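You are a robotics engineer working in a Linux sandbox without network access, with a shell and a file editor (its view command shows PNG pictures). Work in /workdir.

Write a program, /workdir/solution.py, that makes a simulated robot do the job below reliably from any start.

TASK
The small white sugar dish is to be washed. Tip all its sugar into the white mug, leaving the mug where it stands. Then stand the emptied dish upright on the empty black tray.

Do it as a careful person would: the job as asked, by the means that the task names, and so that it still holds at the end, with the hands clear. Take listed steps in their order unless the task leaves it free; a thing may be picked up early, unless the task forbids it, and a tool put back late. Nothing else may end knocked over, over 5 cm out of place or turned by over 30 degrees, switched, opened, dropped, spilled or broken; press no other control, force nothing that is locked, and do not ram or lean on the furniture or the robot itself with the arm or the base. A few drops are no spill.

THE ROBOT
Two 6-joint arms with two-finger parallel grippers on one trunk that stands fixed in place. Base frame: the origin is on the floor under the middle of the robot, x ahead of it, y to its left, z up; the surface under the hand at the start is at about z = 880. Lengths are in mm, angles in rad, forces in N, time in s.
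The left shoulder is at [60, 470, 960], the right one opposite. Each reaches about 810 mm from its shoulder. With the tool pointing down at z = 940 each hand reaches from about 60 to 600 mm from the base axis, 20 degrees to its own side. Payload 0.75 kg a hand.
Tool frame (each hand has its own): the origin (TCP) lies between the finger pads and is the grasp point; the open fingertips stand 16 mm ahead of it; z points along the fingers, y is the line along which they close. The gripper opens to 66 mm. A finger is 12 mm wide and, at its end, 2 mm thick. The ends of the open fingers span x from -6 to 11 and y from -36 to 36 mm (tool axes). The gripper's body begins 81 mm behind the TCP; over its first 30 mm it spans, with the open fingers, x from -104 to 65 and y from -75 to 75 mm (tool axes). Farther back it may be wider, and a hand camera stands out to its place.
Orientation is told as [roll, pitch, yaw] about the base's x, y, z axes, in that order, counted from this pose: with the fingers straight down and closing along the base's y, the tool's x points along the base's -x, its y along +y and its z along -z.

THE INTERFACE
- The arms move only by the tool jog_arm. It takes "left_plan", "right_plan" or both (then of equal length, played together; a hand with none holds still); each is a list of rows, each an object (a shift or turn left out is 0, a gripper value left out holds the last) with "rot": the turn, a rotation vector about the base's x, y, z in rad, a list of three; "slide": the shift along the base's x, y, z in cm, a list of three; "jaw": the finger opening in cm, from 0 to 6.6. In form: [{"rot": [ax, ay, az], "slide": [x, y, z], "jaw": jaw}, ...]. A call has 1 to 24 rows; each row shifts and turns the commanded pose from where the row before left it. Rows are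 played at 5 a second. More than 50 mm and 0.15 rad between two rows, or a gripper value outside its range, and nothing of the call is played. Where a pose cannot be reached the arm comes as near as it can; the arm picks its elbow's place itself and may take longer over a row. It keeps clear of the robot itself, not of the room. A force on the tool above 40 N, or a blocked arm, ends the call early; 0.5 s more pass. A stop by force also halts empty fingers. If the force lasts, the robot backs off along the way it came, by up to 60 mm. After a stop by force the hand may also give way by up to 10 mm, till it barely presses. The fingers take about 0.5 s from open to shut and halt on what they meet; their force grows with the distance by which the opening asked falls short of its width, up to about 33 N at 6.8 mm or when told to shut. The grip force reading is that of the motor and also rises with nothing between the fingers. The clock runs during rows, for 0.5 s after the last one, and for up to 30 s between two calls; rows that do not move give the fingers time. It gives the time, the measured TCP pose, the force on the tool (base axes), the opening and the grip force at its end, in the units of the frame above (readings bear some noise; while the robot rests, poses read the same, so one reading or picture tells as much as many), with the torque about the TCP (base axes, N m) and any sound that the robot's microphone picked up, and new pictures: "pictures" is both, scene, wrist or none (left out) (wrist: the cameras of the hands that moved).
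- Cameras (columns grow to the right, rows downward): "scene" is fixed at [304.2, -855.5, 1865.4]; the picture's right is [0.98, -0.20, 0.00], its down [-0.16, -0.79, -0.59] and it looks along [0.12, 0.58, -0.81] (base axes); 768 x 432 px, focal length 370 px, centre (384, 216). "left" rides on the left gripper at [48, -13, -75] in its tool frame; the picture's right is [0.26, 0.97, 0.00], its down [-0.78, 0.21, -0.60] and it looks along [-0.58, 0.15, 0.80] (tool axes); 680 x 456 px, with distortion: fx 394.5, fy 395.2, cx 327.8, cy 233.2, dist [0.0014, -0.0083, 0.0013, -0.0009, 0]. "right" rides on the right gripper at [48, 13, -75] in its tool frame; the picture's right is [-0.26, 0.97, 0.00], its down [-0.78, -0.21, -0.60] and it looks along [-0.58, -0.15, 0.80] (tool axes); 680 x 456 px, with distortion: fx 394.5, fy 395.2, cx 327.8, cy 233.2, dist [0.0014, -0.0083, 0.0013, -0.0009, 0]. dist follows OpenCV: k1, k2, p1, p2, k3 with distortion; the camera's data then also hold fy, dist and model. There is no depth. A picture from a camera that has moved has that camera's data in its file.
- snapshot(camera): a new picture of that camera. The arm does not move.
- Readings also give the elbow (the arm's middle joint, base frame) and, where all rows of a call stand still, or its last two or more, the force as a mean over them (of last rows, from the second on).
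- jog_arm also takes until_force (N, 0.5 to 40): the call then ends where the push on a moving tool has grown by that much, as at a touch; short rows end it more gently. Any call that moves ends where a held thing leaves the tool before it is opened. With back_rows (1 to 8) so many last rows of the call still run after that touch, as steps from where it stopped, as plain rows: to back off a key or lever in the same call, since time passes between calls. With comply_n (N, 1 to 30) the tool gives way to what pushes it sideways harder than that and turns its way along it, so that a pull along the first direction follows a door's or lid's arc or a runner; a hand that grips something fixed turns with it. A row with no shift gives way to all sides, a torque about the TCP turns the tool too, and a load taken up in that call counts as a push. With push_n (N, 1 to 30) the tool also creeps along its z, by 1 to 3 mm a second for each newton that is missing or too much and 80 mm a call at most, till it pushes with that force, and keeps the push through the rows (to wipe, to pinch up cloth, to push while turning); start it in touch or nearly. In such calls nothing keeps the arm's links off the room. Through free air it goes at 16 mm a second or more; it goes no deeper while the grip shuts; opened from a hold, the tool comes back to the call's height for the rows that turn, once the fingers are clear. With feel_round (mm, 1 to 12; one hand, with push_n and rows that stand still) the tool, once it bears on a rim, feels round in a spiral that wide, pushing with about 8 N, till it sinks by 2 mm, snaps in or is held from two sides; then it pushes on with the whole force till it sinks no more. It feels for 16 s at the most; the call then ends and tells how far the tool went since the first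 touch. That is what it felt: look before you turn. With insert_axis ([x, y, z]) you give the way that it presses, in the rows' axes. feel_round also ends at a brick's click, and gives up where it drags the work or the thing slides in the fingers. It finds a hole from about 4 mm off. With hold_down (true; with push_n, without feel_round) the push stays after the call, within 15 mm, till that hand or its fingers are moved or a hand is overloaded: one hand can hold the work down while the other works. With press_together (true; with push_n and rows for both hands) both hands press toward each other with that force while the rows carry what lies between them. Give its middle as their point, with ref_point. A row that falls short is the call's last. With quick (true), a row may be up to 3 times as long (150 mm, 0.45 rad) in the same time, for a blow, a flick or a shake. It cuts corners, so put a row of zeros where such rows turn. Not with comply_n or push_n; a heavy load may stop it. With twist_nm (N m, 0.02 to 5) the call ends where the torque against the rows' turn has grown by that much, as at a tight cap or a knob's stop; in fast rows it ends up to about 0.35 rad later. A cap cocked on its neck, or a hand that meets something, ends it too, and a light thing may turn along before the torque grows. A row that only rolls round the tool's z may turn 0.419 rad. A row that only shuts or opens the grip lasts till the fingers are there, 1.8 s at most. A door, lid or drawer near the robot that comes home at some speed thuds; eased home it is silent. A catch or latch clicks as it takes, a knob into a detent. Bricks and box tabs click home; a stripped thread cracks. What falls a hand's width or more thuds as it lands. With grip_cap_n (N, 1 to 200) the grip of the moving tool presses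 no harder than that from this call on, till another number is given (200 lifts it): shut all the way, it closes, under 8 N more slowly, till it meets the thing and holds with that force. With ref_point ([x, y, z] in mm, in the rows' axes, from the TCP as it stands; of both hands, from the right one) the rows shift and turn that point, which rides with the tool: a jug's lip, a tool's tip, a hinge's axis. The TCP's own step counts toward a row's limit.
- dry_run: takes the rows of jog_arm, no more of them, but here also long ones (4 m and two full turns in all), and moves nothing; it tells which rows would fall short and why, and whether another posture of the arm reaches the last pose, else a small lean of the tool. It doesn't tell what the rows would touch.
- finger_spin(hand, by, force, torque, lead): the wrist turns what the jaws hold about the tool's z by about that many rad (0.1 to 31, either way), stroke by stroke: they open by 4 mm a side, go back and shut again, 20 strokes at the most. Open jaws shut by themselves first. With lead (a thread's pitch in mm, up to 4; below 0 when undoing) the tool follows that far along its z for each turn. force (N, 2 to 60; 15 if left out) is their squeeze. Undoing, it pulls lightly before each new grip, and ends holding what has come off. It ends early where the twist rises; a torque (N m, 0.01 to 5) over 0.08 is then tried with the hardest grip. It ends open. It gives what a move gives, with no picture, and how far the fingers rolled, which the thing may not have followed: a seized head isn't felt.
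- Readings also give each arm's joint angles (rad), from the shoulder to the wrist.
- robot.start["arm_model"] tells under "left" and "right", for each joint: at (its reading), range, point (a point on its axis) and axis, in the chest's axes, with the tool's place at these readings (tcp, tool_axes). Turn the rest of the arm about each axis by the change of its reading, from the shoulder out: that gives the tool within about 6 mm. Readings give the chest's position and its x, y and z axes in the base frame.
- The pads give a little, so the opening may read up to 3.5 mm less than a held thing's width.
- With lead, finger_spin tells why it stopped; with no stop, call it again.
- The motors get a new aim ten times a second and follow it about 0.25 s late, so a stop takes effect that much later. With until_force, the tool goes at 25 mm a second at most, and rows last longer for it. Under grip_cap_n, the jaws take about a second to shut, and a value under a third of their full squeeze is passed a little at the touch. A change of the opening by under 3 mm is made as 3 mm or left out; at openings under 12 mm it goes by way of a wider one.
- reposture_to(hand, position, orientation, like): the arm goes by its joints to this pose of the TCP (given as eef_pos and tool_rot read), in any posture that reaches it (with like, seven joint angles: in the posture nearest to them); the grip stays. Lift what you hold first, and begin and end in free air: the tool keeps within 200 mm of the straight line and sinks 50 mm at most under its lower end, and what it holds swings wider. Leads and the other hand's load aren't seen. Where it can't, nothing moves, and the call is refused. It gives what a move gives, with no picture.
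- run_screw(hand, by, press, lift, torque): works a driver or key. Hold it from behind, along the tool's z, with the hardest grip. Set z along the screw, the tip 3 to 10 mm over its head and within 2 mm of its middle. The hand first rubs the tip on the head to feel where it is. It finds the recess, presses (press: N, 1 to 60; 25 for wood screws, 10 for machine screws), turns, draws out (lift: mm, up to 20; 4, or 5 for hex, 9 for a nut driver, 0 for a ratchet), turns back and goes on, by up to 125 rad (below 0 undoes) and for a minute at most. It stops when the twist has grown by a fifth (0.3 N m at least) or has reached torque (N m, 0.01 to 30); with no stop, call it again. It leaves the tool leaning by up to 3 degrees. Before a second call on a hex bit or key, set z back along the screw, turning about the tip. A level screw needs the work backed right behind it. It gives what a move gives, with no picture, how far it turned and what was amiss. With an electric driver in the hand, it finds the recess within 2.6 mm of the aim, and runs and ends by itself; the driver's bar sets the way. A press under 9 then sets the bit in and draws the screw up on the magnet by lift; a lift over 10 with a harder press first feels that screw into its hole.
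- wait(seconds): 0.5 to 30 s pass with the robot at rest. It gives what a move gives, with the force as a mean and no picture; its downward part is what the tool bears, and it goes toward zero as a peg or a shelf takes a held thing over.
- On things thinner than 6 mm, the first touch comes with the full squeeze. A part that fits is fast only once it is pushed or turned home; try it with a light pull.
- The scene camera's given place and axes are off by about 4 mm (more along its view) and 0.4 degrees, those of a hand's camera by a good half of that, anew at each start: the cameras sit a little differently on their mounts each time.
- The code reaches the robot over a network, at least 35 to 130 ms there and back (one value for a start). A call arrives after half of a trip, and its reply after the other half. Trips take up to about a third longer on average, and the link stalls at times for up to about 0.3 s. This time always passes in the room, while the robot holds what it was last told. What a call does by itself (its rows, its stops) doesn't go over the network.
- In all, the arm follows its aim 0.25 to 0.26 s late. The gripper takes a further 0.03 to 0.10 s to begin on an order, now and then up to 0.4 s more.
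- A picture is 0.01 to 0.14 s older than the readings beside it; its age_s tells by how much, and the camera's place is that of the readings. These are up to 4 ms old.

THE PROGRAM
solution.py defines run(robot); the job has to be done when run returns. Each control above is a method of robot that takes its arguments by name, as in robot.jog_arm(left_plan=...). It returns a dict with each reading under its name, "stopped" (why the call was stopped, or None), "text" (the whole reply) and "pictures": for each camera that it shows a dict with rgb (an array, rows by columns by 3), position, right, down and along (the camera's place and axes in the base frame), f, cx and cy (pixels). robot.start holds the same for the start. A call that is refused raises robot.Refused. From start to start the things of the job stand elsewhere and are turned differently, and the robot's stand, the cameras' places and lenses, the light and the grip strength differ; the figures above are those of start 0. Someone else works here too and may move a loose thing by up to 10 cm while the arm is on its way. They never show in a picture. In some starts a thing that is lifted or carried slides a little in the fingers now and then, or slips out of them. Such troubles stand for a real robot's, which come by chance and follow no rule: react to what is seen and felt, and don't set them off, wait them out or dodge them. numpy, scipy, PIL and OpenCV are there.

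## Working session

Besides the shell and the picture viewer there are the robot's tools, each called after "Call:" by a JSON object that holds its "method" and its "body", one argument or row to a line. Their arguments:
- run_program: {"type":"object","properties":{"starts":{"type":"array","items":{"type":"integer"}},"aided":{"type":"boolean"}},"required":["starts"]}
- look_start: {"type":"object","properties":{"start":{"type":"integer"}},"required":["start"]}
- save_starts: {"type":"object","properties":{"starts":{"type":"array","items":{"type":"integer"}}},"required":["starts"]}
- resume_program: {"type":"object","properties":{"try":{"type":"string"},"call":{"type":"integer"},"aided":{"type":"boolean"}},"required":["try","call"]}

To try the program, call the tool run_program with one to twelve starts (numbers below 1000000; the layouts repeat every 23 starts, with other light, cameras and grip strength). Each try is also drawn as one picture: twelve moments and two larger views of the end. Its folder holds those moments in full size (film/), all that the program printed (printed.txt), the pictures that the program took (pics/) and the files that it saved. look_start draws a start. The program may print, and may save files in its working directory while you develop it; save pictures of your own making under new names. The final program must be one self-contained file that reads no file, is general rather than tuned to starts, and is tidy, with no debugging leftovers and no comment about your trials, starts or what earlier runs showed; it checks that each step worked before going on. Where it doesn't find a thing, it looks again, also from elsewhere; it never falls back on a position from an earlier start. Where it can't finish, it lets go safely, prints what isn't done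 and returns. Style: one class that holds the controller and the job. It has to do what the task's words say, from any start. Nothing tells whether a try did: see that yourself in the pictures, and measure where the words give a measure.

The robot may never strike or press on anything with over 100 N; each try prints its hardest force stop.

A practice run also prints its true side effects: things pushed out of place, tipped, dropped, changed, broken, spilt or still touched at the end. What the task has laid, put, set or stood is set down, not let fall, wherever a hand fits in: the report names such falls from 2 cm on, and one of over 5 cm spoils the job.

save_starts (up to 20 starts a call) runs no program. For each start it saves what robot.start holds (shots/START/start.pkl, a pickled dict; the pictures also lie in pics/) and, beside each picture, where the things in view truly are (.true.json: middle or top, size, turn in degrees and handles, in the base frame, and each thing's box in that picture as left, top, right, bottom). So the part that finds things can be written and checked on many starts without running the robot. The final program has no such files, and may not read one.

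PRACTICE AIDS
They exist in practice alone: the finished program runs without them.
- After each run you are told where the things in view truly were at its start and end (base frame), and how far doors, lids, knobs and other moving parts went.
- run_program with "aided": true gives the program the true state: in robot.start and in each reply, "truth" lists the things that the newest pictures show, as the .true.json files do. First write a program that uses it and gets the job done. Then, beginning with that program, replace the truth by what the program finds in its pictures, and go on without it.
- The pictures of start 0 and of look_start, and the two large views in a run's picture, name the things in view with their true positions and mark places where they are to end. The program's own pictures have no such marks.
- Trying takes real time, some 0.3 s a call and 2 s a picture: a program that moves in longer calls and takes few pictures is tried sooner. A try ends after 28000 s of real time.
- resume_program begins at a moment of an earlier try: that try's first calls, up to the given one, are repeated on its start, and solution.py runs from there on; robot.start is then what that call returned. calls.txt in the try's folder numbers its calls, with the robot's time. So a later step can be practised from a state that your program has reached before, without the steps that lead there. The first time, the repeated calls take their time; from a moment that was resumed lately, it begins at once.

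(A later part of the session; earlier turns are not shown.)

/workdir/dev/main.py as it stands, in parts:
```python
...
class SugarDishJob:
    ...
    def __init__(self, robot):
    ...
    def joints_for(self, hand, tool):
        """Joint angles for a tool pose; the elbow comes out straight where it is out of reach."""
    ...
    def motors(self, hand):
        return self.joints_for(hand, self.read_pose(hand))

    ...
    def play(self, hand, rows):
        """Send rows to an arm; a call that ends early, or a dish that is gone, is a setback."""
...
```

```bash
cd /workdir && sed -n 680,1000p dev/main.py; cat dev/debug.py
```

```text
        return best[1]

    def pour_tool(self, plan, tilt, drawn=True):
        """Where the tool belongs at this tilt of the dish, in degrees."""
        outflow = turn(Z * plan.yaw) @ plan.lip
        rot = turn(np.cross(Z, outflow) * np.radians(tilt)) @ turn(Z * plan.yaw)
        lip = plan.mug - outflow * LIP_SETBACK + Z * np.interp(tilt, *LIP_HEIGHT)
        tool = pose(rot, lip - rot @ plan.lip * SHAPES["dish"].radius) @ inverse(self.seat())
        return self.drawn_in(self.holder, tool) if drawn else tool

    def plan_pour(self, hand):
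        """The way of tipping that best keeps off the joints' limits, the mug and whatever stands behind it."""
        mug, options = self.place("mug"), []
        for swing, lip in product(np.radians(np.arange(-75, 61, 7.5)), np.radians([50, 60, 70, 80, 90])):
            plan = SimpleNamespace(mug=mug, yaw=self.bearing(hand, mug) + MIRROR[hand] * swing,
                                   lip=turn(-Z * MIRROR[hand] * lip) @ X)
            tools = [self.pour_tool(plan, tilt) for tilt in (0, *TILT_STOPS, TILT_MOST)]
            ease = self.ease(hand, tools)
            early, flowing = (max(np.linalg.norm(gap(self.pour_tool(plan, tilt), self.pour_tool(plan, tilt, False))[0])
                                  for tilt in tilts) for tilts in ((55,), (73, 95, 115)))
            if ease > 0.15 and flowing < 6:
                beyond = max(carry(tool, HAND_POINTS)[:, 0].max() for tool in tools) - max(mug[0] + 50, 620)
                wrist = min(self.motors_for(hand, tool)[4] for tool in tools)
                worth = ease + 0.4 * min(wrist, 0.7) - max(0, beyond) / 150 - early / 80 - 0.3 * abs(lip - 1.25)
                options.append((worth, plan))
        if not options:
            raise RuntimeError("the mug stands where the hand cannot tip the dish over it")
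        return max(options, key=lambda option: option[0])[1]

    # ------------------------------------------------------------------ moving

    def follow(self, hand, tools, jaw=None, rest=0, in_air=True):
        """Lead the tool through these poses, making up for the joints' friction and sag."""
        arm, q = self.arms[hand], self.motors(hand)
        grip = {} if jaw is None else {"jaw": jaw / 10}
        rows = []
        for tool in tools:
            previous, q = q, self.motors_for(hand, tool)
            arm.heading = np.clip(arm.heading + (q - previous) / 0.002, -1, 1)
            aim = shifted(self.links(hand, q + JOINT_FRICTION * arm.heading)[2], arm.lead[:3], arm.lead[3:])
            for step in line(arm.command, aim, 45, 0.14):
                shift, spin = gap(arm.command, step)
                rows.append({"slide": list(shift / 10), "rot": list(spin), **grip})
                arm.command = step
        self.play(hand, rows + [{"slide": [0, 0, 0], **grip}] * rest)
        if tools and in_air:
            miss = np.concatenate(gap(self.read_pose(hand), self.links(hand, q)[2]))
            arm.lead = np.clip(arm.lead + miss, -LEAD_LIMIT, LEAD_LIMIT)

    def play(self, hand, rows):
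        """Send rows to an arm; a call that ends early, or a dish that is gone, is a setback."""
        arm = self.arms[hand]
        for first in range(0, len(rows), 24):
            self.reading = self.robot.jog_arm(**{f"{hand}_plan": rows[first:first + 24]})
            trouble = self.reading["stopped"] or ("out of reach" in self.reading["text"] and "a pose is out of reach")
            if trouble:
                arm.command, arm.lead, arm.heading = self.read_pose(hand), np.zeros(6), np.zeros(6)
            if hand == self.holder and self.reading[f"{hand}_width"] < 1.2:
                self.let_go(40)
                trouble = "the dish has slipped from the fingers"
            if trouble:
                raise RuntimeError(trouble)

    def settle(self, hand, tool, tolerance=1.5):
        for _ in range(3):
            if np.linalg.norm(gap(self.tool(hand), tool)[0]) < tolerance:
                break
            self.follow(hand, [tool], rest=1)

    def move(self, hand, tool, step=25.0, **options):
        self.follow(hand, line(self.tool(hand), tool, step, step / 250), **options)

    def travel(self, hand, goal, jaw=None):
        """Up, across above the mug's height and down to a pose."""
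        start = self.tool(hand)
        above, beyond = self.raised(hand, start), self.raised(hand, goal)
        if np.linalg.norm(gap(start, above)[0]) > 3:
            self.follow(hand, line(start, above, 18))
        path = self.sweep(hand, above, beyond)
        if np.linalg.norm(gap(beyond, goal)[0]) > 3:
            self.follow(hand, path, jaw)
            path = line(beyond, goal, 18)
        self.follow(hand, path, jaw, rest=2)

    def stand_by(self, hand, target, swing=0.0):
        """Draw an empty hand back near its shoulder, with its camera on a place."""
        eye = self.arms[hand].shoulder + turn(Z * (self.bearing(hand, target) + swing)) @ X * 200 + Z * 280
        self.travel(hand, self.aimed(hand, eye, target), JAW_OPEN)

    def let_go(self, spread):
        """Take the dish as standing about where the fingers had it."""
        place = self.place("dish")
        self.holder = None
        self.restart("dish", [*place[:2], TRAY_FLOOR * self.on_tray(place)], [spread, spread, 1])

    # ------------------------------------------------------------------ the job

    def survey(self):
        """Find the dish, the mug and the tray, looking from elsewhere for what is hidden."""
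        views = {name: self.view_of(name, self.robot.start["pictures"][name]) for name in ("scene", *HANDS)}
        for swing in (0.0, 0.9, -0.5, None):
            for view in views.values():
                if view.name == "scene" or len(self.seen) < 2:
                    self.sight_all(view)
            if self.tray is None and not self.sight_tray([views["scene"]]):
                self.sight_tray(list(views.values()))
            if (len(self.seen) == 2 and self.tray is not None) or swing is None:
                break
            for hand in HANDS:
                target = WORK_MIDDLE if len(self.seen) < 2 else self.arms[hand].shoulder * Y + WORK_MIDDLE
                self.stand_by(hand, target, -MIRROR[hand] * swing)
            views = {name: self.look(name) for name in views}
        missing = [name for name in ("dish", "mug") if name not in self.seen] + ["black tray"] * (self.tray is None)
        if missing:
            raise RuntimeError(f"not found: {', '.join(missing)}")
        self.worker, self.helper = sorted(HANDS, key=lambda hand: np.linalg.norm(
            self.arms[hand].shoulder - self.tray[:3, 3]))

    def locate(self, thing):
        """Make sure of a standing thing's place, looking from elsewhere if need be."""
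        free = [hand for hand in (self.helper, self.worker) if hand != self.holder]
        for swing in (None, 0.0, 0.9, -0.6):
            for hand in free if swing is not None else []:
                self.stand_by(hand, self.place(thing), -MIRROR[hand] * swing)
            if any(self.sight(self.look(name), thing) for name in ("scene", *free)):
                return
        raise RuntimeError(f"the {thing} is not to be seen standing upright")

    def inspect(self, hand, thing):
        """Two close looks at a thing, which also show how the hand's joints and camera are off."""
        for swing, slant in ((-0.7, 0.45), (0.7, 0.8)):
            self.travel(hand, self.close_view(hand, self.place(thing), MIRROR[hand] * swing, slant), JAW_OPEN)
            if thing not in self.look_round(hand):
                self.locate(thing)

    def fetch(self):
        """Take the dish with the working hand, or with the other where that one cannot."""
        for hand, other in ((self.worker, self.helper), (self.helper, self.worker)):
            if self.plan_stand(hand, self.place("dish"), wall_grip(hand))[0] > 0.45:
                if hand == self.helper:
                    self.passing_spot = self.plan_pass(hand, self.place("dish"), wall_grip(hand), self.look("scene"))
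                self.stand_by(other, self.place("mug"))
                self.look_round(other)
                if hand == self.worker and not self.emptied:
                    self.inspect(hand, "mug")
                self.inspect(hand, "dish")
                self.pick(hand)
                return
        raise RuntimeError("the dish stands where neither hand can take it")

    def confirm(self, hand, places):
        """Look from close by that the dish and the mug still stand where they stood."""
        shown = self.look_round(hand)
        if "dish" not in shown or any(np.linalg.norm(self.place(thing) - places[thing]) > 12 for thing in places):
            raise RuntimeError("the dish or the mug is no longer where it stood")

    def pick(self, hand):
        """Pinch the dish's wall, lift it a little and see that it came along."""
        grip = wall_grip(hand)
        places = {thing: self.place(thing) for thing in SHAPES}
        ease, planned = self.plan_stand(hand, places["dish"], grip)
        if ease < 0.25:
            raise RuntimeError("the dish is too hard to reach for this hand")
        hover = planned @ pose(at=-Z * HOVER)
        self.travel(hand, hover, JAW_OPEN)
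        self.settle(hand, hover, 3)
        self.confirm(hand, places)
        near = shifted(planned, self.place("dish") - places["dish"]) @ pose(at=-Z * 34)
        self.move(hand, near, 12, jaw=JAW_ASTRIDE, rest=1)
        self.settle(hand, near, 2)
        self.confirm(hand, places)
        tool = shifted(planned, self.place("dish") - places["dish"])
        self.move(hand, tool, 7, rest=1)
        if np.linalg.norm(gap(self.tool(hand), tool)[0]) > 7:
            raise RuntimeError("the fingers did not get astride the dish's wall")
        self.settle(hand, tool, 2)
        self.follow(hand, [], jaw=0, rest=6)
        if not 1.5 < self.reading[f"{hand}_width"] < 12:
            self.follow(hand, [], jaw=JAW_ASTRIDE, rest=3)
            raise RuntimeError("the fingers did not close on the dish's wall")
        self.origin = self.place("dish")
        shallow = self.tool(hand)[:3, :3].T @ Z * (tool[2, 3] - self.tool(hand)[2, 3])
        self.grip, self.holder = grip, hand
        self.restart("seat", [*shallow, 0, 0, 0], SEAT_AT_GRASP)
        self.track_seat(self.look(hand))
        self.move(hand, shifted(self.tool(hand), Z * LIFT_OFF), 5, rest=3)
        self.track_seat(self.look(hand))

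    def hover_dish(self, hand, place):
        """Carry the dish to a little above the place where its rim is to stand."""
        self.travel(hand, shifted(self.plan_stand(hand, place, self.seat())[1], Z * 30))
        self.track_seat(self.look(hand))

    def set_down(self, hand, place):
        """Lower the hovering dish till it stands, let go and draw back."""
        rim = self.rim("dish")
        upright = pose(turn(Z * np.arctan2(rim[1, 0], rim[0, 0])), place)
        low = shifted(upright @ inverse(self.seat()), Z * 10)
        self.move(hand, low, 7, rest=1)
        self.settle(hand, low)
        self.track_seat(self.look(hand))
        tool = upright @ inverse(self.seat())
        self.move(hand, shifted(tool, -Z * 3), 3, rest=2, in_air=False)
        self.let_go(6)
        self.follow(hand, [], jaw=JAW_ASTRIDE, rest=4)
        self.move(hand, tool @ pose(at=-Z * HOVER), 10)

    def put_on_table(self, place):
        hand = self.holder
        self.hover_dish(hand, place)
        self.set_down(hand, place)
        self.stand_by(hand, self.place("mug"))

    def tip(self, hand, plan, start, end):
        pace = 5 if end < start or end <= TILT_AIMED else 2 if end <= 73 else 1
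        tilts = np.linspace(start, end, int(np.ceil(abs(end - start) / pace)) + 1)[1:]
        self.follow(hand, [self.pour_tool(plan, tilt) for tilt in tilts], rest=1)

    def watch_mug(self, plan, insist):
        """Keep the pour aimed at the mug; one that has been moved away calls for a new plan."""
        shown = [self.sight(self.look(name), "mug") for name in ("scene", self.helper)]
        if insist and not any(shown):
            self.locate("mug")
        if np.linalg.norm(self.place("mug") - plan.mug) > 15:
            raise RuntimeError("the mug has been moved")
        plan.mug = self.place("mug")

    def pour(self):
        """Tip the dish slowly over the mug until no grain is left in it, and right it again."""
        hand = self.holder
        self.locate("mug")
        plan = self.plan_pour(hand)
        self.travel(hand, self.pour_tool(plan, 0))
        tilt = 0
        try:
            for stop in (*TILT_STOPS, TILT_MOST, None):
                view = self.look(hand)
                self.track_seat(view)
                self.emptied = tilt >= TILT_STOPS[-1] and self.graininess(view) < 0.15
                if self.emptied or stop is None:
                    break
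                if tilt <= 73:
                    self.watch_mug(plan, insist=tilt in (0, TILT_AIMED))
                start, tilt = tilt, stop
                self.tip(hand, plan, start, stop)
                if tilt >= TILT_STOPS[-1]:
                    self.follow(hand, [], rest=5)
        finally:
            if self.holder and tilt:
                plan.mug = plan.mug + Z * 10
                self.tip(hand, plan, min(tilt, np.degrees(np.arccos(self.rim("dish")[2, 2]))), 0)
        if not self.emptied:
            raise RuntimeError("sugar is left in the dish")

    def tray_middle(self):
        """Look for the tray anew; the place of the rim of a dish that stands in its middle."""
        scene = self.look("scene")
        if not self.sight_tray([scene]):
            self.sight_tray([scene, *map(self.look, HANDS)])
        return self.tray[:3, 3] * (X + Y) + Z * (self.table() + TRAY_FLOOR + SHAPES["dish"].height)

    def put_on_tray(self):
        hand, place = self.holder, self.tray_middle()
        self.hover_dish(hand, place)
        if np.linalg.norm(self.tray_middle() - place) > 35:
            raise RuntimeError("the tray has been moved")
        self.set_down(hand, place)
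        self.travel(hand, self.close_view(hand, self.place("dish"), 0, 0.45), JAW_OPEN)
        view = self.look(hand)
        if self.sight(view, "dish") and self.graininess(view) > 0.15:
            self.emptied = False
            raise RuntimeError("sugar is left in the dish")
        self.stand_by(hand, self.place("dish"))

    def step(self):
        """Do what comes next; true once the job is seen to be done."""
        if len(self.seen) < 2 or self.tray is None:
            self.survey()
        elif self.holder == self.helper:
            self.put_on_table(self.passing_spot)
        elif self.holder and not self.emptied:
            self.pour()
        elif self.holder:
            self.put_on_tray()
        else:
            self.locate("dish")
            if self.emptied:
                self.tray_middle()
                if self.on_tray(self.place("dish")):
                    return True
            self.fetch()
        return False

    def give_up(self):
        """Stand a held dish back where it was taken, draw back and tell what is left to do."""
        try:
            if self.holder:
                self.put_on_table(self.origin)
            for hand in HANDS:
                self.stand_by(hand, WORK_MIDDLE)
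        except (RuntimeError, self.robot.Refused) as setback:
            print(f"Could not draw back: {setback}.")
        left = ["the sugar is not all in the mug"] * (not self.emptied) + ["the dish does not stand on the black tray"]
        print(f"Not done: {' and '.join(left)}.")

    def run(self):
        setbacks = 0
        for _ in range(STEPS_ALLOWED):
            try:
                if self.step():
                    print("Done: the sugar is in the mug and the dish stands on the black tray.")
                    return
            except (RuntimeError, self.robot.Refused) as setback:
                print(f"Setback: {setback}.")
                setbacks += 1
                if setbacks > SETBACKS_ALLOWED:
                    break
        self.give_up()


def run(robot):


# ---- practice instrumentation ----
import pickle, time, traceback, copy
np.set_printoptions(linewidth=220, suppress=True, precision=1)
class Spy:
    def __init__(s, robot): s.rb = robot; s.start = robot.start; s.Refused = robot.Refused; s.n = 0; s.truth = {}; s.take(robot.start)
    def take(s, r):
        T = r.get('truth') or []
        if isinstance(T, dict): T = T['things']
        if r.get('pictures'): s.truth = {t['name']: t for t in T}
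        return r
    def __getattr__(s, k):
        f = getattr(s.rb, k)
        def g(**kw): s.n += 1; return s.take(f(**kw))
        return g
class Debug(SugarDishJob):
    def __init__(s, robot): s.records = []; s.depth = 0; super().__init__(robot)
    def say(s, *a): print(f'[{s.robot.n:3d} {s.reading["t"]:5.1f}]', *a)
    def err(s, thing):
        t = s.robot.truth.get({'dish': 'sugar dish'}.get(thing, thing))
        if not t: return ''
        c = np.array(t['centre'], float)
        if thing == 'mug': a = np.radians(t['yaw']); c[:2] -= 17 * np.array([np.cos(a), np.sin(a)])
        rim = s.rim(thing); e = carry(rim, -Z * SHAPES[thing].height / 2) - c
        return f'err {e} tilt {np.degrees(np.arccos(min(1,rim[2,2]))):.1f}/{t["tilt"]}'
    def view_of(s, name, picture):
        v = super().view_of(name, picture); v.n = s.robot.n
        s.records.append(dict(n=v.n, name=name, picture={k: p for k, p in picture.items() if k != 'rgb'}, state=s.state.copy(), covariance=s.covariance.copy(), holder=s.holder, grip=s.grip, seen=set(s.seen), tray=s.tray, truth=s.robot.truth, stage=getattr(s, 'stage', ''),
                              reading={k: p for k, p in s.reading.items() if k not in ('pictures', 'truth')}))
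        return v
    def fit_rim(s, view, thing):
        f = super().fit_rim(view, thing); s.fits = getattr(s, 'fits', '') + (f' ({np.round(f.parts*100).astype(int)} s{f.shown:.2f} u{f.surprise:.1f})' if f else ' (-)'); return f
    def ring_candidates(s, *a):
        c = super().ring_candidates(*a); s.fits = getattr(s, 'fits', '') + (f' ring{c[0][0]:.2f}' if c else ''); return c
    def sight(s, view, thing):
        s.fits = ''; ok = super().sight(view, thing)
        if ok or '[' in s.fits: s.say(f'  {view.name} {thing}', 'OK' if ok else '--', s.fits, s.place(thing), s.err(thing))
        return ok
    def track_seat(s, view):
        s.fits = ''; ok = super().track_seat(view)
        s.say(f'  {view.name} seat', 'OK' if ok else '--', s.fits, s.state[s.slot['seat']] * [1, 1, 1, 57.3, 57.3, 57.3], s.err('dish'), 'w', s.reading[f'{s.holder}_width'], 'grain %.3f' % s.graininess(view)); return ok
    def graininess(s, view):
        g = super().graininess(view)
        if not s.holder: s.say('  grain %.3f' % g)
        return g
    def tray_match(s, *a):
        r = super().tray_match(*a); s.say('  tray', [v.name for v in a[0]], '%.2f' % r[0], r[1][:2, 3] if r[1] is not None else '', s.robot.truth.get('black tray', {}).get('top')); return r
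    def plan_pour(s, hand):
        p = super().plan_pour(hand); T = [s.pour_tool(p, t) for t in range(0, 132, 10)]
        s.say('  plan swing %.0f lip %.0f draw %.0f ease %.2f room %.2f' % (np.degrees(p.yaw - s.bearing(hand, p.mug)), np.degrees(np.arctan2(p.lip[1], p.lip[0])), np.linalg.norm(gap(s.pour_tool(p,55),s.pour_tool(p,55,False))[0]), s.ease(hand, T), s.joint_room(hand, T))); return p
    def follow(s, hand, tools, *a, **k):
        try: super().follow(hand, tools, *a, **k)
        except RuntimeError: s.say('STOP', s.reading['text'].replace('\n', ' | ')); raise
        if VERBOSE:
            d = gap(tools[-1], s.tool(hand)) if tools else (np.zeros(3), np.zeros(3))
            s.say(f'    {hand} n{len(tools)} at {s.tool(hand)[:3,3]} miss {d[0]} {np.degrees(np.linalg.norm(d[1])):.1f} lead {s.arms[hand].lead[:3]} room {s.joint_room(hand, tools) if tools else 0:.2f} F {s.reading[hand+"_ft_force"]} w {s.reading[hand+"_width"]}')
def _stage(name):
    def f(s, *a, **k):
        s.stage = name; s.say(name, *[x for x in a if isinstance(x, str)]); return getattr(SugarDishJob, name)(s, *a, **k)
    setattr(Debug, name, f)
for _n in ('survey', 'locate', 'inspect', 'pick', 'set_down', 'pour', 'put_on_tray', 'stand_by', 'hover_dish'): _stage(_n)
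VERBOSE = True
def run(robot):
    job = Debug(Spy(robot))
    try: job.run()
    except Exception: traceback.print_exc(); print(traceback.format_exc())
    finally:
        job.say('dq', job.state[:12] * 1000, 'table %.1f' % job.table())
        pickle.dump(dict(start={k: ({c: {a: b for a, b in p.items() if a != 'rgb'} for c, p in v.items()} if k == 'pictures' else v) for k, v in robot.start.items()}, records=job.records), open('log.pkl', 'wb'))
```

```bash
cd /workdir && ls runs | tail -20; head -c 1500 runs/010_start2/calls.txt; echo; ls runs/010_start2; cat dev/replay.py; sed -n 1,200p runs/010_start2/printed.txt | cut -c1-200
```

```text
003_start1
004_start1
004_start16
005_start1
005_start16
008_start1
008_start5
009_start1
009_start18
009_start5
010_start0
010_start10
010_start2
010_start3
010_start4
010_start9
1 1.0 s snapshot
2 4.5 s jog_arm
3 4.6 s snapshot
4 5.0 s snapshot
5 10.1 s jog_arm
6 10.1 s snapshot
7 10.5 s snapshot
8 14.2 s jog_arm
9 14.3 s snapshot
10 14.6 s snapshot
11 19.3 s jog_arm
12 19.4 s snapshot
13 19.7 s snapshot
14 24.4 s jog_arm
15 24.5 s snapshot
16 24.8 s snapshot
17 28.1 s jog_arm
18 29.7 s jog_arm
19 30.6 s jog_arm
20 31.6 s jog_arm
21 31.6 s snapshot
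22 32.0 s snapshot
23 33.6 s jog_arm
24 34.8 s jog_arm
25 34.8 s snapshot
26 35.2 s snapshot
27 37.2 s jog_arm
28 38.2 s jog_arm
29 40.1 s jog_arm
30 40.2 s snapshot
31 42.3 s jog_arm
32 42.4 s snapshot
33 42.6 s snapshot
34 44.8 s jog_arm
35 47.6 s jog_arm
36 47.7 s snapshot
37 47.9 s snapshot
38 48.1 s snapshot
39 50.4 s jog_arm
40 50.5 s snapshot
41 50.7 s snapshot
42 50.9 s snapshot
43 52.1 s jog_arm
44 54.3 s jog_arm
45 54.3 s snapshot
46 55.9 s jog_arm
47 55.9 s snapshot
48 56.2 s snapshot
49 56.4 s snapshot
50 58.7 s jog_arm
51 58.7 s snapshot
52 59.0 s snapshot
53 59.2 s snapshot
54 60.4 s jog_arm
55 62.5 s jog_arm
56 62.6 s snapshot
57 64.1 s jog_arm
58 64.1 s snapshot
59 64.4 s snapshot
60 64.7 s snapshot
61 66.9 s jog_arm
62 67.0 s snapshot
63 67.2 s snapshot
64 67.4 s snapshot
65 69.4 s jog_arm
66 69.4 s snapshot
67 69.7 s snapshot
68 69.8 s snapshot
69 72.2 s jog_arm
70 72.3 s snapshot
71 72.6 s snapshot
72 72.8 s snapshot
73 74.7 s jog_arm
74 74.8 s snapshot
75 75.0 s snapshot
76 75.2 s snapshot
77 77.7 s jog_arm
78 77.7 s snapshot
79 80.0 s jog_arm
80 80.1 s snapshot
81 82.4 s jog_arm
82 82.
calls.txt
film
film.png
log.pkl
pics
printed.txt
solution.py
import sys,pickle,time; sys.path.insert(0,'/workdir/dev')
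from main import *
np.set_printoptions(linewidth=220,suppress=True,precision=1)
class R: pass
class Log:
    def __init__(s,d):
        s.d='/workdir/runs/'+d; L=pickle.load(open(s.d+'/log.pkl','rb')); s.rec=L['records']; r=R(); r.start=L['start']
        import glob; F=sorted(glob.glob(s.d+'/pics/*.png'),key=lambda f:int(f.split('/')[-1].split('_')[0]))[3:]; s.files={(0,c):f'{s.d}/pics/000_{c}.png' for c in ('scene','left','right')}
        for q,f in zip([q for q in s.rec if q['n']>0],F): assert f.endswith(q['name']+'.png'); s.files[q['n'],q['name']]=f
        for c in r.start['pictures']: r.start['pictures'][c]['rgb']=s.rgb(0,c)
        s.J=SugarDishJob(r); s.state0=s.J.state.copy(); s.cov0=s.J.covariance.copy()
    def rgb(s,n,c): return cv2.imread(s.files[n,c])[...,::-1].copy()
    def view(s,r,restore=True):
        J=s.J; J.reading=r['reading']
        if restore: J.state=r['state'].copy(); J.covariance=r['covariance'].copy(); J.holder=r['holder']; J.grip=r['grip']; J.seen=set(r['seen']); J.tray=r['tray']
        return J.view_of(r['name'],dict(r['picture'],rgb=s.rgb(r['n'],r['name'])))
def true_place(r,thing):
    t=r['truth'].get({'dish':'sugar dish'}.get(thing,thing))
    if not t: return None
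    c=np.array(t['centre'],float)
    if thing=='mug': a=np.radians(t['yaw']); c[:2]-=17*np.array([np.cos(a),np.sin(a)])
    return c
def tile(J,v,items,tag,mask=None,gain=1.0):
    im=(v.rgb*gain).clip(0,255).astype(np.uint8).copy()
    if mask is not None: im[mask<.5]=im[mask<.5]*0.7+np.array([0,0,40])
    for th,st,c in items:
        for u in J.rim_edges(v,th,st).reshape(-1,2)[::2]:
            if np.abs(u).max()<2000: cv2.circle(im,(int(u[0]*16),int(u[1]*16)),14 if v.name!='scene' else 4,c,-1,cv2.LINE_AA,4)
    if v.name=='scene':
        c=J.rim_edges(v,items[0][0],J.state).reshape(-1,2).mean(0).astype(int); im=cv2.resize(cv2.getRectSubPix(im,(170,114),(float(c[0]),float(c[1]))),(680,456),interpolation=cv2.INTER_CUBIC)
    cv2.putText(im,tag,(5,448),0,0.7,(255,255,0),2); return im
def sheet(tiles,name,cols=3):
    T=tiles+[tiles[0]*0]*(-len(tiles)%cols)
    cv2.imwrite(name,np.vstack([np.hstack(T[i:i+cols]) for i in range(0,len(T),cols)])[...,::-1])
[  0   0.0] survey
[  0   0.0]   scene mug OK  ring0.98 ([100 100] s1.00 u0.2) [585.2 -66.6 968.1] err [-2.7 -6.8  0.1] tilt 0.0/0
[  0   0.0]   scene dish OK  ring0.87 ([100 100] s1.00 u0.1) [398.7 -40.9 925.1] err [-1.3 -6.9 -0.4] tilt 0.0/0
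[  0   0.0]   tray ['scene'] 0.80 [ 508.7 -304.4] [513.0, -309.0, 884.0]
[  0   0.0]   tray ['scene'] 0.51 [739.3 585.8] [513.0, -309.0, 884.0]
[  0   0.0] locate dish
[  1   0.0]   scene dish OK  ring0.87 ([100  98] s1.00 u0.1) [398.9 -40.4 925.2] err [-1.1 -6.4 -0.3] tilt 0.0/0
[  1   0.0] stand_by left
[  2   4.5]     left n12 at [ 260.2  265.6 1216.7] miss [-1.6 -1.5  0.4] 0.2 lead [ 1.6  1.5 -0.4] room 0.34 F [7.8, -6.0, 12.1] w 66.0
[  3   4.5]   scene mug OK  ring0.98 ([100 100] s1.00 u0.1) [585.6 -65.3 968.2] err [-2.3 -5.6  0.2] tilt 0.0/0
[  3   4.5]   scene dish OK  ring0.88 ([100  98] s1.00 u0.1) [399.2 -39.9 925.3] err [-0.8 -5.9 -0.2] tilt 0.0/0
[  4   4.5]   left mug OK  ring0.94 ([77 35] s1.00 u0.6) ([100  20] s1.00 u0.7) [571.6 -53.4 967.3] err [-16.3   6.3  -0.7] tilt 0.0/0
[  4   4.5]   left dish OK  ring0.62 ([100  37] s0.75 u1.2) [395.8 -34.7 923.8] err [-4.2 -0.7 -1.7] tilt 0.0/0
[  4   4.5] inspect right mug
[  5  10.1]     right n18 at [ 480.8  -92.5 1068.3] miss [ -1.   -0.6 -11.6] 1.1 lead [ 1.   0.6 11.6] room 0.34 F [-16.7, -19.1, -8.9] w 66.0
[  6  10.1]   scene mug OK  ring0.98 ([100 100] s1.00 u1.6) [586.4 -61.  966.9] err [-1.5 -1.2 -1.1] tilt 0.0/0
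[  6  10.1]   scene dish OK  ring0.79 ([98 90] s1.00 u0.2) [400.5 -36.  924.2] err [ 0.5 -2.  -1.3] tilt 0.0/0
[  7  10.1]   right mug OK  ring0.92 ([100 100] s1.00 u0.7) [587.1 -60.4 966.6] err [-0.8 -0.6 -1.4] tilt 0.0/0
[  8  14.2]     right n13 at [ 564.7 -177.2 1062.5] miss [ 0.8 -1.4 -0.6] 1.6 lead [ 0.2  1.9 12.2] room 0.18 F [-29.8, -8.8, -12.1] w 66.0
[  9  14.2]   scene mug OK  ring0.86 ([100 100] s0.59 u0.1) [587.2 -60.3 966.6] err [-0.7 -0.6 -1.4] tilt 0.0/0
[ 10  14.2]   right mug OK  ring0.87 ([ 98 100] s1.00 u2.1) [589.  -57.7 967.7] err [ 1.1  2.  -0.3] tilt 0.0/0
[ 10  14.2]   right dish OK  ring0.64 ([100 100] s0.50 u1.4) [402.8 -31.8 925.5] err [2.8 2.2 0. ] tilt 0.0/0
[ 10  14.2] inspect right dish
[ 11  19.3]     right n17 at [ 324.3  -45.3 1058.7] miss [-2.7  2.7  2.2] 2.1 lead [ 2.9 -0.8  9.8] room 0.28 F [-9.2, -21.4, -10.0] w 66.0
[ 12  19.3]   scene mug OK  ring0.98 ([100 100] s1.00 u0.2) [589.4 -57.1 968. ] err [1.5 2.7 0. ] tilt 0.0/0
[ 12  19.3]   scene dish OK  ring0.89 ([100  98] s1.00 u0.1) [402.9 -31.8 925.6] err [2.9 2.2 0.1] tilt 0.0/0
[ 13  19.3]   right mug OK  ring1.00 ([100 100] s1.00 u1.6) [590.7 -58.9 967.1] err [ 2.8  0.9 -0.9] tilt 0.0/0
[ 13  19.3]   right dish OK  ring0.77 ([100  85] s1.00 u0.6) [403.6 -34.4 924.5] err [ 3.6 -0.4 -1. ] tilt 0.0/0
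[ 14  24.4]     right n17 at [ 408.7 -132.  1044.4] miss [ 1.3 -1.5  1.9] 1.6 lead [1.7 0.7 8. ] room 0.57 F [-16.7, -11.8, -7.9] w 66.0
[ 15  24.4]   scene mug OK  ring0.98 ([100 100] s1.00 u0.1) [590.7 -59.6 967.4] err [ 2.8  0.2 -0.6] tilt 0.0/0
[ 15  24.4]   scene dish OK  ring0.90 ([100 100] s0.86 u0.1) [403.6 -34.4 924.6] err [ 3.6 -0.4 -0.9] tilt 0.0/0
[ 16  24.4]   right mug --  ring0.49 ([100 100] s0.30 u1.9) [590.6 -59.6 967.5] err [ 2.7  0.1 -0.5] tilt 0.0/0
[ 16  24.4]   right dish OK  ring0.81 ([100  89] s1.00 u1.4) [405.  -33.2 924.5] err [ 5.   0.8 -1. ] tilt 0.0/0
[ 16  24.4] pick right
[ 17  28.1]     right n12 at [ 344.6  -30.6 1013.4] miss [-1.3  1.  -1.2] 1.0 lead [ 3.  -0.4  9. ] room 0.54 F [-8.6, -17.2, -5.6] w 66.0
[ 18  29.7]     right n3 at [348.5 -34.7 971.3] miss [ 2.6 -3.   2.6] 0.6 lead [0.4 2.6 6.5] room 0.41 F [1.8, 4.2, 6.6] w 66.0
[ 19  30.6]     right n1 at [343.3 -31.  966.9] miss [-2.6  0.7 -1.8] 0.3 lead [2.9 2.  8.3] room 0.41 F [-5.8, -12.2, -0.6] w 66.0
[ 20  31.6]     right n1 at [347.3 -31.2 969.5] miss [1.3 0.4 0.8] 0.5 lead [1.6 1.6 7.5] room 0.41 F [-7.3, -14.2, -3.8] w 66.0
[ 21  31.6]   scene mug OK  ring0.99 ([100 100] s1.00 u0.1) [591.9 -58.8 967.7] err [ 4.   0.9 -0.3] tilt 0.0/0
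[ 21  31.6]   scene dish OK  ring0.87 ([100  99] s0.99 u0.2) [405.1 -33.4 924.5] err [ 5.1  0.6 -1. ] tilt 0.0/0
[ 22  31.6]   right dish OK  ring0.66 ([92 89] s0.88 u2.0) [405.7 -32.9 925.4] err [ 5.7  1.1 -0.1] tilt 0.0/0
[ 23  33.6]     right n3 at [359.1 -21.9 941.7] miss [-0.2 -2.  -2.1] 0.4 lead [1.9 3.6 9.6] room 0.36 F [-8.8, -13.9, 0.1] w 28.0
[ 24  34.8]     right n1 at [359.1 -18.4 942.9] miss [-0.3  1.5 -1. ] 0.4 lead [ 2.2  2.2 10.6] room 0.36 F [-7.1, -11.3, -0.4] w 28.0
[ 25  34.8]   scene mug OK  ring0.99 ([100 100] s1.00 u0.1) [592.9 -58.8 968.7] err [5.  1.  0.7] tilt 0.0/0
[ 25  34.8]   scene dish OK  ring0.93 ([100 100] s0.87 u0.1) [405.8 -33.  925.5] err [5.8 1.  0. ] tilt 0.0/0
[ 26  34.8]   right dish OK  ring0.65 ([75 67] s0.73 u0.8) [405.6 -33.3 925.7] err [5.6 0.7 0.2] tilt 0.0/0
[ 27  37.2]     right n5 at [372.8  -9.5 914.4] miss [-0.4 -1.9 -1.3] 0.3 lead [ 2.5  4.  11.9] room 0.31 F [-8.9, -13.4, 1.2] w 28.0
[ 28  38.2]     right n1 at [374.4  -8.9 916.2] miss [ 1.2 -1.2  0.4] 0.4 lead [ 1.3  5.2 11.4] room 0.31 F [-8.7, -15.9, 0.5] w 28.0
[ 29  40.1]     right n0 at [374.1  -7.3 916.8] miss [0. 0. 0.] 0.0 lead [ 1.3  5.2 11.4] room 0.00 F [-8.5, -14.1, -1.0] w 4.2
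[ 30  40.1]   right seat OK  ([ 93  73 100] s0.86 u1.5) [ 2.7  0.9  1.4  0.4 -0.2  0.4] err [ 7.   0.2 -1.2] tilt 0.5/1 w 4.2 grain 0.193
[ 31  42.3]     right n4 at [372.9  -6.4 927.8] miss [-1.   0.8 -9.1] 1.5 lead [ 2.3  4.5 20.5] room 0.32 F [0.9, -1.9, -11.6] w 4.2
[ 32  42.3]   right seat OK  ([ 82  75 100] s0.86 u0.7) [ 2.8  0.9  1.2  0.3 -0.4  0.5] err [ 6.4  0.5 -1.4] tilt 0.8/0 w 4.2 grain 0.198
[ 32  42.3] pour
[ 32  42.3] locate mug
[ 33  42.3]   scene mug OK  ring0.98 ([100 100] s1.00 u0.1) [592.9 -59.3 969.2] err [4.9 0.5 1.2] tilt 0.0/0
[ 33  42.3]   plan swing -38 lip -90 draw 7 ease 0.52 room 0.11
[ 34  44.8]     right n6 at [ 374.2   -0.8 1030.2] miss [ 1.3  5.7 -1.9] 0.8 lead [ 1.1 -1.2 22.4] room 0.43 F [-0.1, 0.2, -11.2] w 4.2
[ 35  47.6]     right n9 at [ 506.8  -72.  1041. ] miss [ 0.1 -0.2  9.3] 0.9 lead [ 1.  -1.1 13.2] room 0.14 F [-20.5, -26.1, -12.8] w 4.2
[ 36  47.6]   right seat OK  ([96 92 77] s0.84 u1.1) [ 2.9  1.   0.8  0.3 -0.7  0.5] err [5.8 0.5 0.6] tilt 1.0/1 w 4.2 grain 0.197
[ 37  47.6]   scene mug OK  ring1.00 ([100 100] s1.00 u0.1) [592.8 -59.3 969.2] err [4.9 0.5 1.2] tilt 0.0/0
[ 38  47.6]   left mug --  ring0.93 ([60 54] s1.00 u0.7) ([63 66] s1.00 u0.1) [592.8 -59.3 969.2] err [4.9 0.5 1.2] tilt 0.0/0
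[ 39  50.4]     right n6 at [ 542.3  -26.8 1046.4] miss [  2.3   0.  -14.7] 1.6 lead [-1.2 -1.  25. ] room 0.14 F [-8.3, -7.9, -10.5] w 4.2
[ 40  50.4]   right seat OK  ([82 92 89] s0.84 u0.6) [ 2.9  1.   0.7  0.3 -0.8  0.5] err [ 5.4  0.9 -0.3] tilt 29.0/29 w 4.2 grain 0.223
[ 41  50.4]   scene mug OK  ring0.90 ([96 98] s0.84 u0.1) [592.9 -59.4 969.3] err [4.9 0.4 1.3] tilt 0.0/0
[ 42  50.4]   left mug OK  ring0.68 ([ 18 100] s0.56 u0.5) [593.  -59.6 969.4] err [5.1 0.2 1.4] tilt 0.0/0
[ 43  52.1] STOP t: 52.1 | left_eef_pos: [257.7, 266.7, 1216.8] | left_tool_rot: [0.077, -0.731, -0.988] | left_ft_force: [-2.4, 0.4, -5.5] | left_moment: [-0.19, -0.25, 0.05] | left_width: 66.0 | lef
[ 44  54.3]     right n7 at [ 502.5  -73.5 1045.1] miss [-1.4  2.3  5.4] 1.2 lead [ 1.4 -2.3 -5.4] room 0.14 F [-6.2, -7.8, -1.6] w 4.2
Setback: stopped in row 3 (right hand): the force on the tool passed its limit at 40 N (the readings are from after the stop); the commanded pose is now the measured one.
[ 44  54.3] pour
[ 44  54.3] locate mug
[ 45  54.3]   scene mug OK  ring1.00 ([100 100] s1.00 u0.1) [593.  -59.6 969.4] err [5.1 0.2 1.4] tilt 0.0/0
[ 45  54.3]   plan swing -38 lip -90 draw 9 ease 0.52 room 0.12
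[ 46  55.9]     right n1 at [ 505.8  -73.6 1030.6] miss [-0.4 -0.7 -1. ] 0.4 lead [ 1.8 -1.6 -4.5] room 0.14 F [3.8, 6.6, 7.3] w 4.2
[ 47  55.9]   right seat OK  ([96 87 79] s0.84 u0.4) [ 3.   1.   0.7  0.3 -0.9  0.6] err [ 5.6 -0.3  0.8] tilt 0.5/0 w 4.2 grain 0.249
[ 48  55.9]   scene mug OK  ring1.00 ([100 100] s1.00 u0.1) [593.  -59.6 969.4] err [5.1 0.2 1.4] tilt 0.0/0
[ 49  55.9]   left mug --  ring0.93 ([61 60] s1.00 u0.7) ([62 61] s1.00 u0.1) [593.  -59.6 969.4] err [5.1 0.2 1.4] tilt 0.0/0
[ 50  58.7]     right n6 at [ 542.2  -26.7 1051. ] miss [  2.5   0.8 -10.1] 1.3 lead [-0.7 -2.4  5.5] room 0.14 F [14.0, 15.1, 3.1] w 4.2
[ 51  58.7]   right seat OK  ([91 92 85] s0.83 u0.4) [ 3.   1.   0.6  0.3 -1.   0.6] err [ 5.4 -0.   0.3] tilt 29.2/29 w 4.2 grain 0.257
[ 52  58.7]   scene mug OK  ring0.86 ([94 99] s0.91 u0.1) [593.  -59.6 969.4] err [5.1 0.1 1.4] tilt 0.0/0
[ 53  58.7]   left mug OK  ring0.71 ([ 17 100] s0.60 u0.5) [593.2 -59.9 969.5] err [ 5.3 -0.2  1.5] tilt 0.0/0
[ 54  60.4] STOP t: 60.4 | left_eef_pos: [257.8, 266.6, 1217.4] | left_tool_rot: [0.077, -0.731, -0.988] | left_ft_force: [-2.3, 0.8, -5.3] | left_moment: [-0.19, -0.29, 0.07] | left_width: 66.0 | lef
[ 55  62.5]     right n7 at [ 502.4  -74.7 1040. ] miss [-1.2  1.9  0.2] 0.9 lead [ 1.2 -1.9 -0.2] room 0.14 F [0.3, -1.6, 2.2] w 4.0
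Setback: stopped in row 3 (right hand): the force on the tool passed its limit at 40 N (the readings are from after the stop); the commanded pose is now the measured one.
[ 55  62.5] pour
[ 55  62.5] locate mug
[ 56  62.5]   scene mug OK  ring1.00 ([100 100] s1.00 u0.1) [593.1 -59.9 969.5] err [ 5.2 -0.2  1.5] tilt 0.0/0
[ 56  62.5]   plan swing -38 lip -90 draw 9 ease 0.52 room 0.13
[ 57  64.1]     right n1 at [ 505.7  -74.6 1034.5] miss [-0.2 -0.8  2.9] 0.3 lead [ 1.4 -1.1 -3.1] room 0.14 F [-0.3, 2.9, 5.0] w 4.2
[ 58  64.1]   right seat OK  ([95 87 76] s0.84 u0.2) [ 3.   1.   0.6  0.2 -1.   0.6] err [ 5.5 -0.2  0.6] tilt 0.3/0 w 4.2 grain 0.242
[ 59  64.1]   scene mug OK  ring1.00 ([100 100] s1.00 u0.1) [593.1 -59.9 969.6] err [ 5.2 -0.1  1.6] tilt 0.0/0
[ 60  64.1]   left mug --  ring0.92 ([56 62] s1.00 u0.6) ([62 62] s1.00 u0.1) [593.1 -59.9 969.6] err [ 5.2 -0.1  1.6] tilt 0.0/0
[ 61  66.9]     right n6 at [ 541.9  -27.8 1049.6] miss [  2.3   0.3 -11.7] 1.0 lead [-0.8 -1.4  8.5] room 0.14 F [19.1, 22.2, 6.4] w 4.2
[ 62  66.9]   right seat OK  ([86 87 82] s0.83 u0.3) [ 3.   0.9  0.6  0.2 -1.1  0.6] err [ 5.1 -0.  -0.2] tilt 29.4/30 w 4.2 grain 0.275
[ 63  66.9]   scene mug OK  ring0.89 ([95 98] s0.88 u0.1) [593.1 -60.  969.6] err [ 5.2 -0.2  1.6] tilt 0.0/0
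[ 64  66.9]   left mug OK  ring0.72 ([ 21 100] s0.59 u0.4) [593.3 -60.2 969.7] err [ 5.4 -0.4  1.7] tilt 0.0/0
[ 65  69.4]     right n5 at [ 580.5   -4.1 1081.6] miss [-1.  -0.7 10.5] 1.3 lead [ 0.1 -0.7 -2. ] room 0.14 F [0.6, 1.2, 4.4] w 4.2
[ 66  69.4]   right seat OK  ([100  85 100] s0.84 u0.2) [ 2.9  0.9  0.6  0.2 -1.1  0.6] err [5.6 0.  0.3] tilt 52.8/53 w 4.2 grain 0.470
[ 67  69.4]   scene mug OK  ring0.84 ([ 92 100] s1.00 u0.3) [593.3 -60.2 969.7] err [ 5.4 -0.5  1.7] tilt 0.0/0
[ 68  69.4]   left mug OK  ring0.82 ([40 76] s0.70 u0.5) ([42 88] s0.71 u0.1) [593.2 -59.6 969.8] err [5.3 0.2 1.8] tilt 0.0/0
[ 69  72.2]     right n6 at [ 598.8   -4.9 1053.2] miss [  3.4   0.6 -19.1] 1.8 lead [-3.1 -1.2 17.1] room 0.14 F [25.6, 19.6, 0.2] w 4.2
[ 70  72.2]   right seat OK  ([ 98  90 100] s0.84 u0.3) [ 2.9  1.   0.7  0.2 -1.1  0.6] err [ 5.5  0.9 -0.7] tilt 63.1/63 w 4.2 grain 0.612
[ 71  72.2]   scene mug OK  ring0.87 ([94 95] s0.73 u0.2) [593.1 -59.7 969.8] err [5.2 0.1 1.8] tilt 0.0/0
[ 72  72.2]   left mug OK  ring0.53 ([46 82] s0.38 u0.5) [593.3 -59.9 969.9] err [ 5.4 -0.1  1.9] tilt 0.0/0
[ 73  74.7]     right n5 at [ 594.9  -16.7 1074. ] miss [-0.5  1.   2.6] 0.2 lead [-2.7 -2.1 14.5] room 0.15 F [25.3, 16.6, -1.2] w 4.2
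[ 74  74.7]   right seat OK  ([100  92 100] s0.84 u0.4) [ 2.8  1.   0.8  0.2 -1.1  0.6] err [ 6.   0.5 -0.3] tilt 73.0/73 w 4.2 grain 0.859
[ 75  74.7]   scene mug OK  ring0.79 ([94 97] s0.90 u0.3) [593.3 -60.1 969.9] err [ 5.4 -0.3  1.9] tilt 0.0/0
[ 76  74.7]   left mug OK  ring0.71 ([35 72] s0.55 u0.5) ([28 97] s0.55 u0.1) [593.8 -59.8 970. ] err [ 5.9 -0.1  2. ] tilt 0.0/0
[ 77  77.7]     right n7 at [ 597.3  -28.3 1072.4] miss [ 1.5 -0.7  1.9] 0.4 lead [-4.3 -1.4 12.5] room 0.13 F [21.2, 15.3, -4.4] w 4.2
[ 78  77.7]   right seat OK  ([100  90 100] s0.84 u0.4) [ 2.8  1.   0.8  0.2 -1.1  0.6] err [ 5.3  0.6 -0.2] tilt 80.4/80 w 4.2 grain 0.883
[ 79  80.0]     right n7 at [ 595.   -36.5 1068. ] miss [-0.7  1.3 -0.8] 0.5 lead [-3.6 -2.7 13.3] room 0.13 F [20.7, 15.6, -4.6] w 4.2
[ 80  80.0]   right seat OK  ([100  90 100] s0.85 u0.3) [ 2.8  1.   0.9  0.2 -1.1  0.6] err [ 5.9  0.3 -0.4] tilt 87.1/87 w 4.2 grain 1.000
[ 81  82.4]     right n7 at [ 595.3  -48.5 1069.6] miss [-0.3 -0.3  1.9] 0.3 lead [-3.3 -2.3 11.5] room 0.20 F [14.3, 10.9, -1.0] w 4.2
[ 82  82.4]   right seat OK  ([100  92 100] s0.85 u0.4) [ 2.7  1.   1.   0.3 -1.1  0.6] err [ 5.5  1.  -0. ] tilt 93.7/93 w 4.2 grain 1.000
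[ 83  85.0]     right n8 at [ 593.2  -62.1 1077.1] miss [-2.4 -2.  10.7] 0.9 lead [-1.1 -0.3  0.8] room 0.30 F [4.9, 4.7, 4.7] w 4.0
[ 84  85.0]   right seat OK  ([100  92 100] s0.85 u0.3) [ 2.7  1.   1.   0.3 -1.1  0.6] err [5.9 0.5 0.7] tilt 102.7/102 w 4.0 grain 0.974
[ 85  87.8]     right n9 at [ 596.6  -73.2 1071.5] miss [1.1 0.  2.6] 0.1 lead [-2.2 -0.4 -1.8] room 0.44 F [4.9, 3.8, 5.2] w 4.0
[ 86  87.8]   right seat OK  ([100  90 100] s0.86 u0.4) [ 2.7  0.9  1.1  0.3 -1.1  0.5] err [5.8 1.4 0.8] tilt 110.9/111 w 4.0 grain 0.060
[ 87  90.8]     right n10 at [ 595.2  -87.2 1074.3] miss [-0.2 -0.2 -0.3] 0.2 lead [-1.9 -0.2 -1.5] room 0.47 F [4.7, 3.4, 5.3] w 4.0
[ 88  92.4]     right n0 at [ 595.3  -87.4 1073.5] miss [0. 0. 0.] 0.0 lead [-1.9 -0.2 -1.5] room 0.00 F [3.9, 2.0, 5.6] w 4.0
[ 89  92.4]   right seat OK  ([ 98  88 100] s0.86 u0.6) [ 2.6  0.9  1.2  0.4 -1.1  0.5] err [5.5 1.5 1.4] tilt 121.1/121 w 4.0 grain 0.037
[ 91  99.0]     right n25 at [ 499.7  -75.4 1040.2] miss [-3.5  1.4 -0.3] 3.1 lead [ 1.5 -1.6 -1.2] room 0.14 F [4.7, 3.9, 2.1] w 4.2
[ 91  99.0] put_on_tray
[ 92  99.0]   tray ['scene'] 0.80 [ 509.8 -299.5] [513.0, -309.0, 884.0]
[ 92  99.0] hover_dish right
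[ 93 101.4]     right n8 at [ 498.4 -261.7 1033.7] miss [ 1.6 -0.9  1.5] 1.1 lead [-0.  -0.7 -2.6] room 0.42 F [17.0, 10.0, 3.2] w 4.2
[ 94 103.3]     right n5 at [ 493.8 -262.6  961.8] miss [-3.  -1.8  8.6] 0.6 lead [  2.8   1.1 -11.2] room 0.34 F [2.9, 0.8, 6.0] w 4.0
[ 95 103.3]   right seat OK  ([96 88 91] s0.83 u2.5) [ 3.   0.9  1.2  0.3 -1.6  0.6] err [ 5.6 -1.4  2.5] tilt 1.0/1 w 4.0 grain 0.000
[ 96 103.3]   tray ['scene'] 0.62 [ 397.3 -275.6] [513.0, -309.0, 884.0]
[ 98 103.3]   tray ['scene', 'right', 'left'] 0.99 [ 519.5 -301.5] [513.0, -309.0, 884.0]
[ 98 103.3] set_down right
[ 99 106.0]     right n5 at [ 497.1 -260.2  931.4] miss [-0.1  0.5 -2.1] 0.1 lead [ 3.   0.6 -9.1] room 0.29 F [2.7, 1.8, 6.4] w 4.0
[100 106.9]     right n1 at [ 497.8 -262.4  930.8] miss [ 0.6 -1.8 -2.7] 0.1 lead [ 2.4  2.4 -6.4] room 0.29 F [9.4, 6.7, -6.0] w 4.0
[101 107.9]     right n1 at [ 496.3 -261.4  930.8] miss [-0.9 -0.8 -2.7] 0.6 lead [ 3.3  3.2 -3.8] room 0.29 F [-2.8, -2.8, -11.2] w 4.0
[102 108.8]     right n1 at [ 497.9 -259.1  934.2] miss [0.7 1.6 0.7] 0.3 lead [ 2.6  1.6 -4.5] room 0.29 F [6.9, 3.0, -6.1] w 4.0
[103 108.8]   right seat OK  ([ 91  77 100] s0.83 u0.7) [ 3.1  0.9  1.2  0.2 -1.6  0.7] err [ 5.3 -0.9  1.9] tilt 0.3/0 w 4.0 grain 0.000
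[104 111.2]     right n5 at [ 498.8 -261.3  925.3] miss [ 1.5 -0.7  4.9] 0.6 lead [ 2.6  1.6 -4.5] room 0.26 F [1.5, 3.1, 5.4] w 4.0
[105 113.3]     right n0 at [ 498.3 -261.8  924.8] miss [0. 0. 0.] 0.0 lead [ 2.6  1.6 -4.5] room 0.00 F [-1.1, -1.8, 0.6] w 28.0
[106 115.2]     right n7 at [ 465.1 -265.5  982.2] miss [1.6 1.6 3.6] 0.7 lead [ 0.9 -0.  -8. ] room 0.28 F [14.3, 7.9, -2.9] w 28.0
[107 116.2]     right n2 at [ 462.5 -266.1 1013.7] miss [-2.6 -0.6 -3.1] 0.5 lead [ 3.5  0.6 -5. ] room 0.46 F [1.1, 0.1, -10.4] w 28.0
[108 118.4]     right n6 at [ 468.9 -317.1 1079.6] miss [4.3 0.4 5.1] 1.3 lead [ -0.8   0.1 -10. ] room 0.56 F [-18.4, -6.6, -11.2] w 66.0
[109 118.4]   right dish OK  ring0.67 ([100  42] s1.00 u0.3) [ 510.2 -299.6  930.9] err [ 6.2 -0.6  2.4] tilt 0.0/0
[109 118.4]   grain 0.050
[109 118.4] stand_by right
[110 121.2]     right n8 at [ 315.5 -373.7 1192.3] miss [0.2 0.2 6.1] 1.0 lead [ -1.1  -0.1 -16.1] room 0.57 F [10.8, 5.9, 10.0] w 66.0
[110 121.2] locate dish
[111 121.2]   scene dish OK  ring0.60 ([100  99] s1.00 u1.2) [ 510.4 -298.5  930.4] err [6.4 0.5 1.9] tilt 0.0/0
[112 121.2]   tray ['scene'] 0.81 [ 509.8 -299.5] [513.0, -309.0, 884.0]
Done: the sugar is in the mug and the dish stands on the black tray.
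[112 121.2] dq [-11.3   0.2  -8.4  29.1 -15.8 -31.8   4.1  -0.5  -2.5 -21.9  -5.5   1.9] table 881.5
```

```bash
cd /workdir && python - <<'E'
import re
s=open('dev/debug.py').read()
s=s.replace("def __init__(s, robot): s.records = []; s.depth = 0;","def __init__(s, robot): s.records = []; s.calls = []; s.depth = 0;")
s=s.replace("""    def follow(s, hand, tools, *a, **k):
        try:""","""    def play(s, hand, rows):
        arm = s.arms[hand]; before = s.motors(hand); cmd = arm.command.copy(); heading = arm.heading.copy()
        try: super().play(hand, rows)
        finally: s.calls.append(dict(n=s.robot.n, hand=hand, rows=rows, before=before, cmd=cmd, q_cmd=s.joints_for(hand, cmd), q=s.motors(hand), heading=heading, holder=s.holder, stage=getattr(s, 'stage', ''), reading={k: p for k, p in s.reading.items() if k not in ('pictures', 'truth')}))
    def follow(s, hand, tools, *a, **k):
        try:""")
s=s.replace("records=job.records)","records=job.records, calls=job.calls)")
open('dev/debug.py','w').write(s)
E
cat dev/main.py dev/debug.py > solution.py; python -c "import ast;ast.parse(open('/workdir/solution.py').read())"; tail -3 dev/main.py
```

```text
def run(robot):
    SugarDishJob(robot).run()
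```

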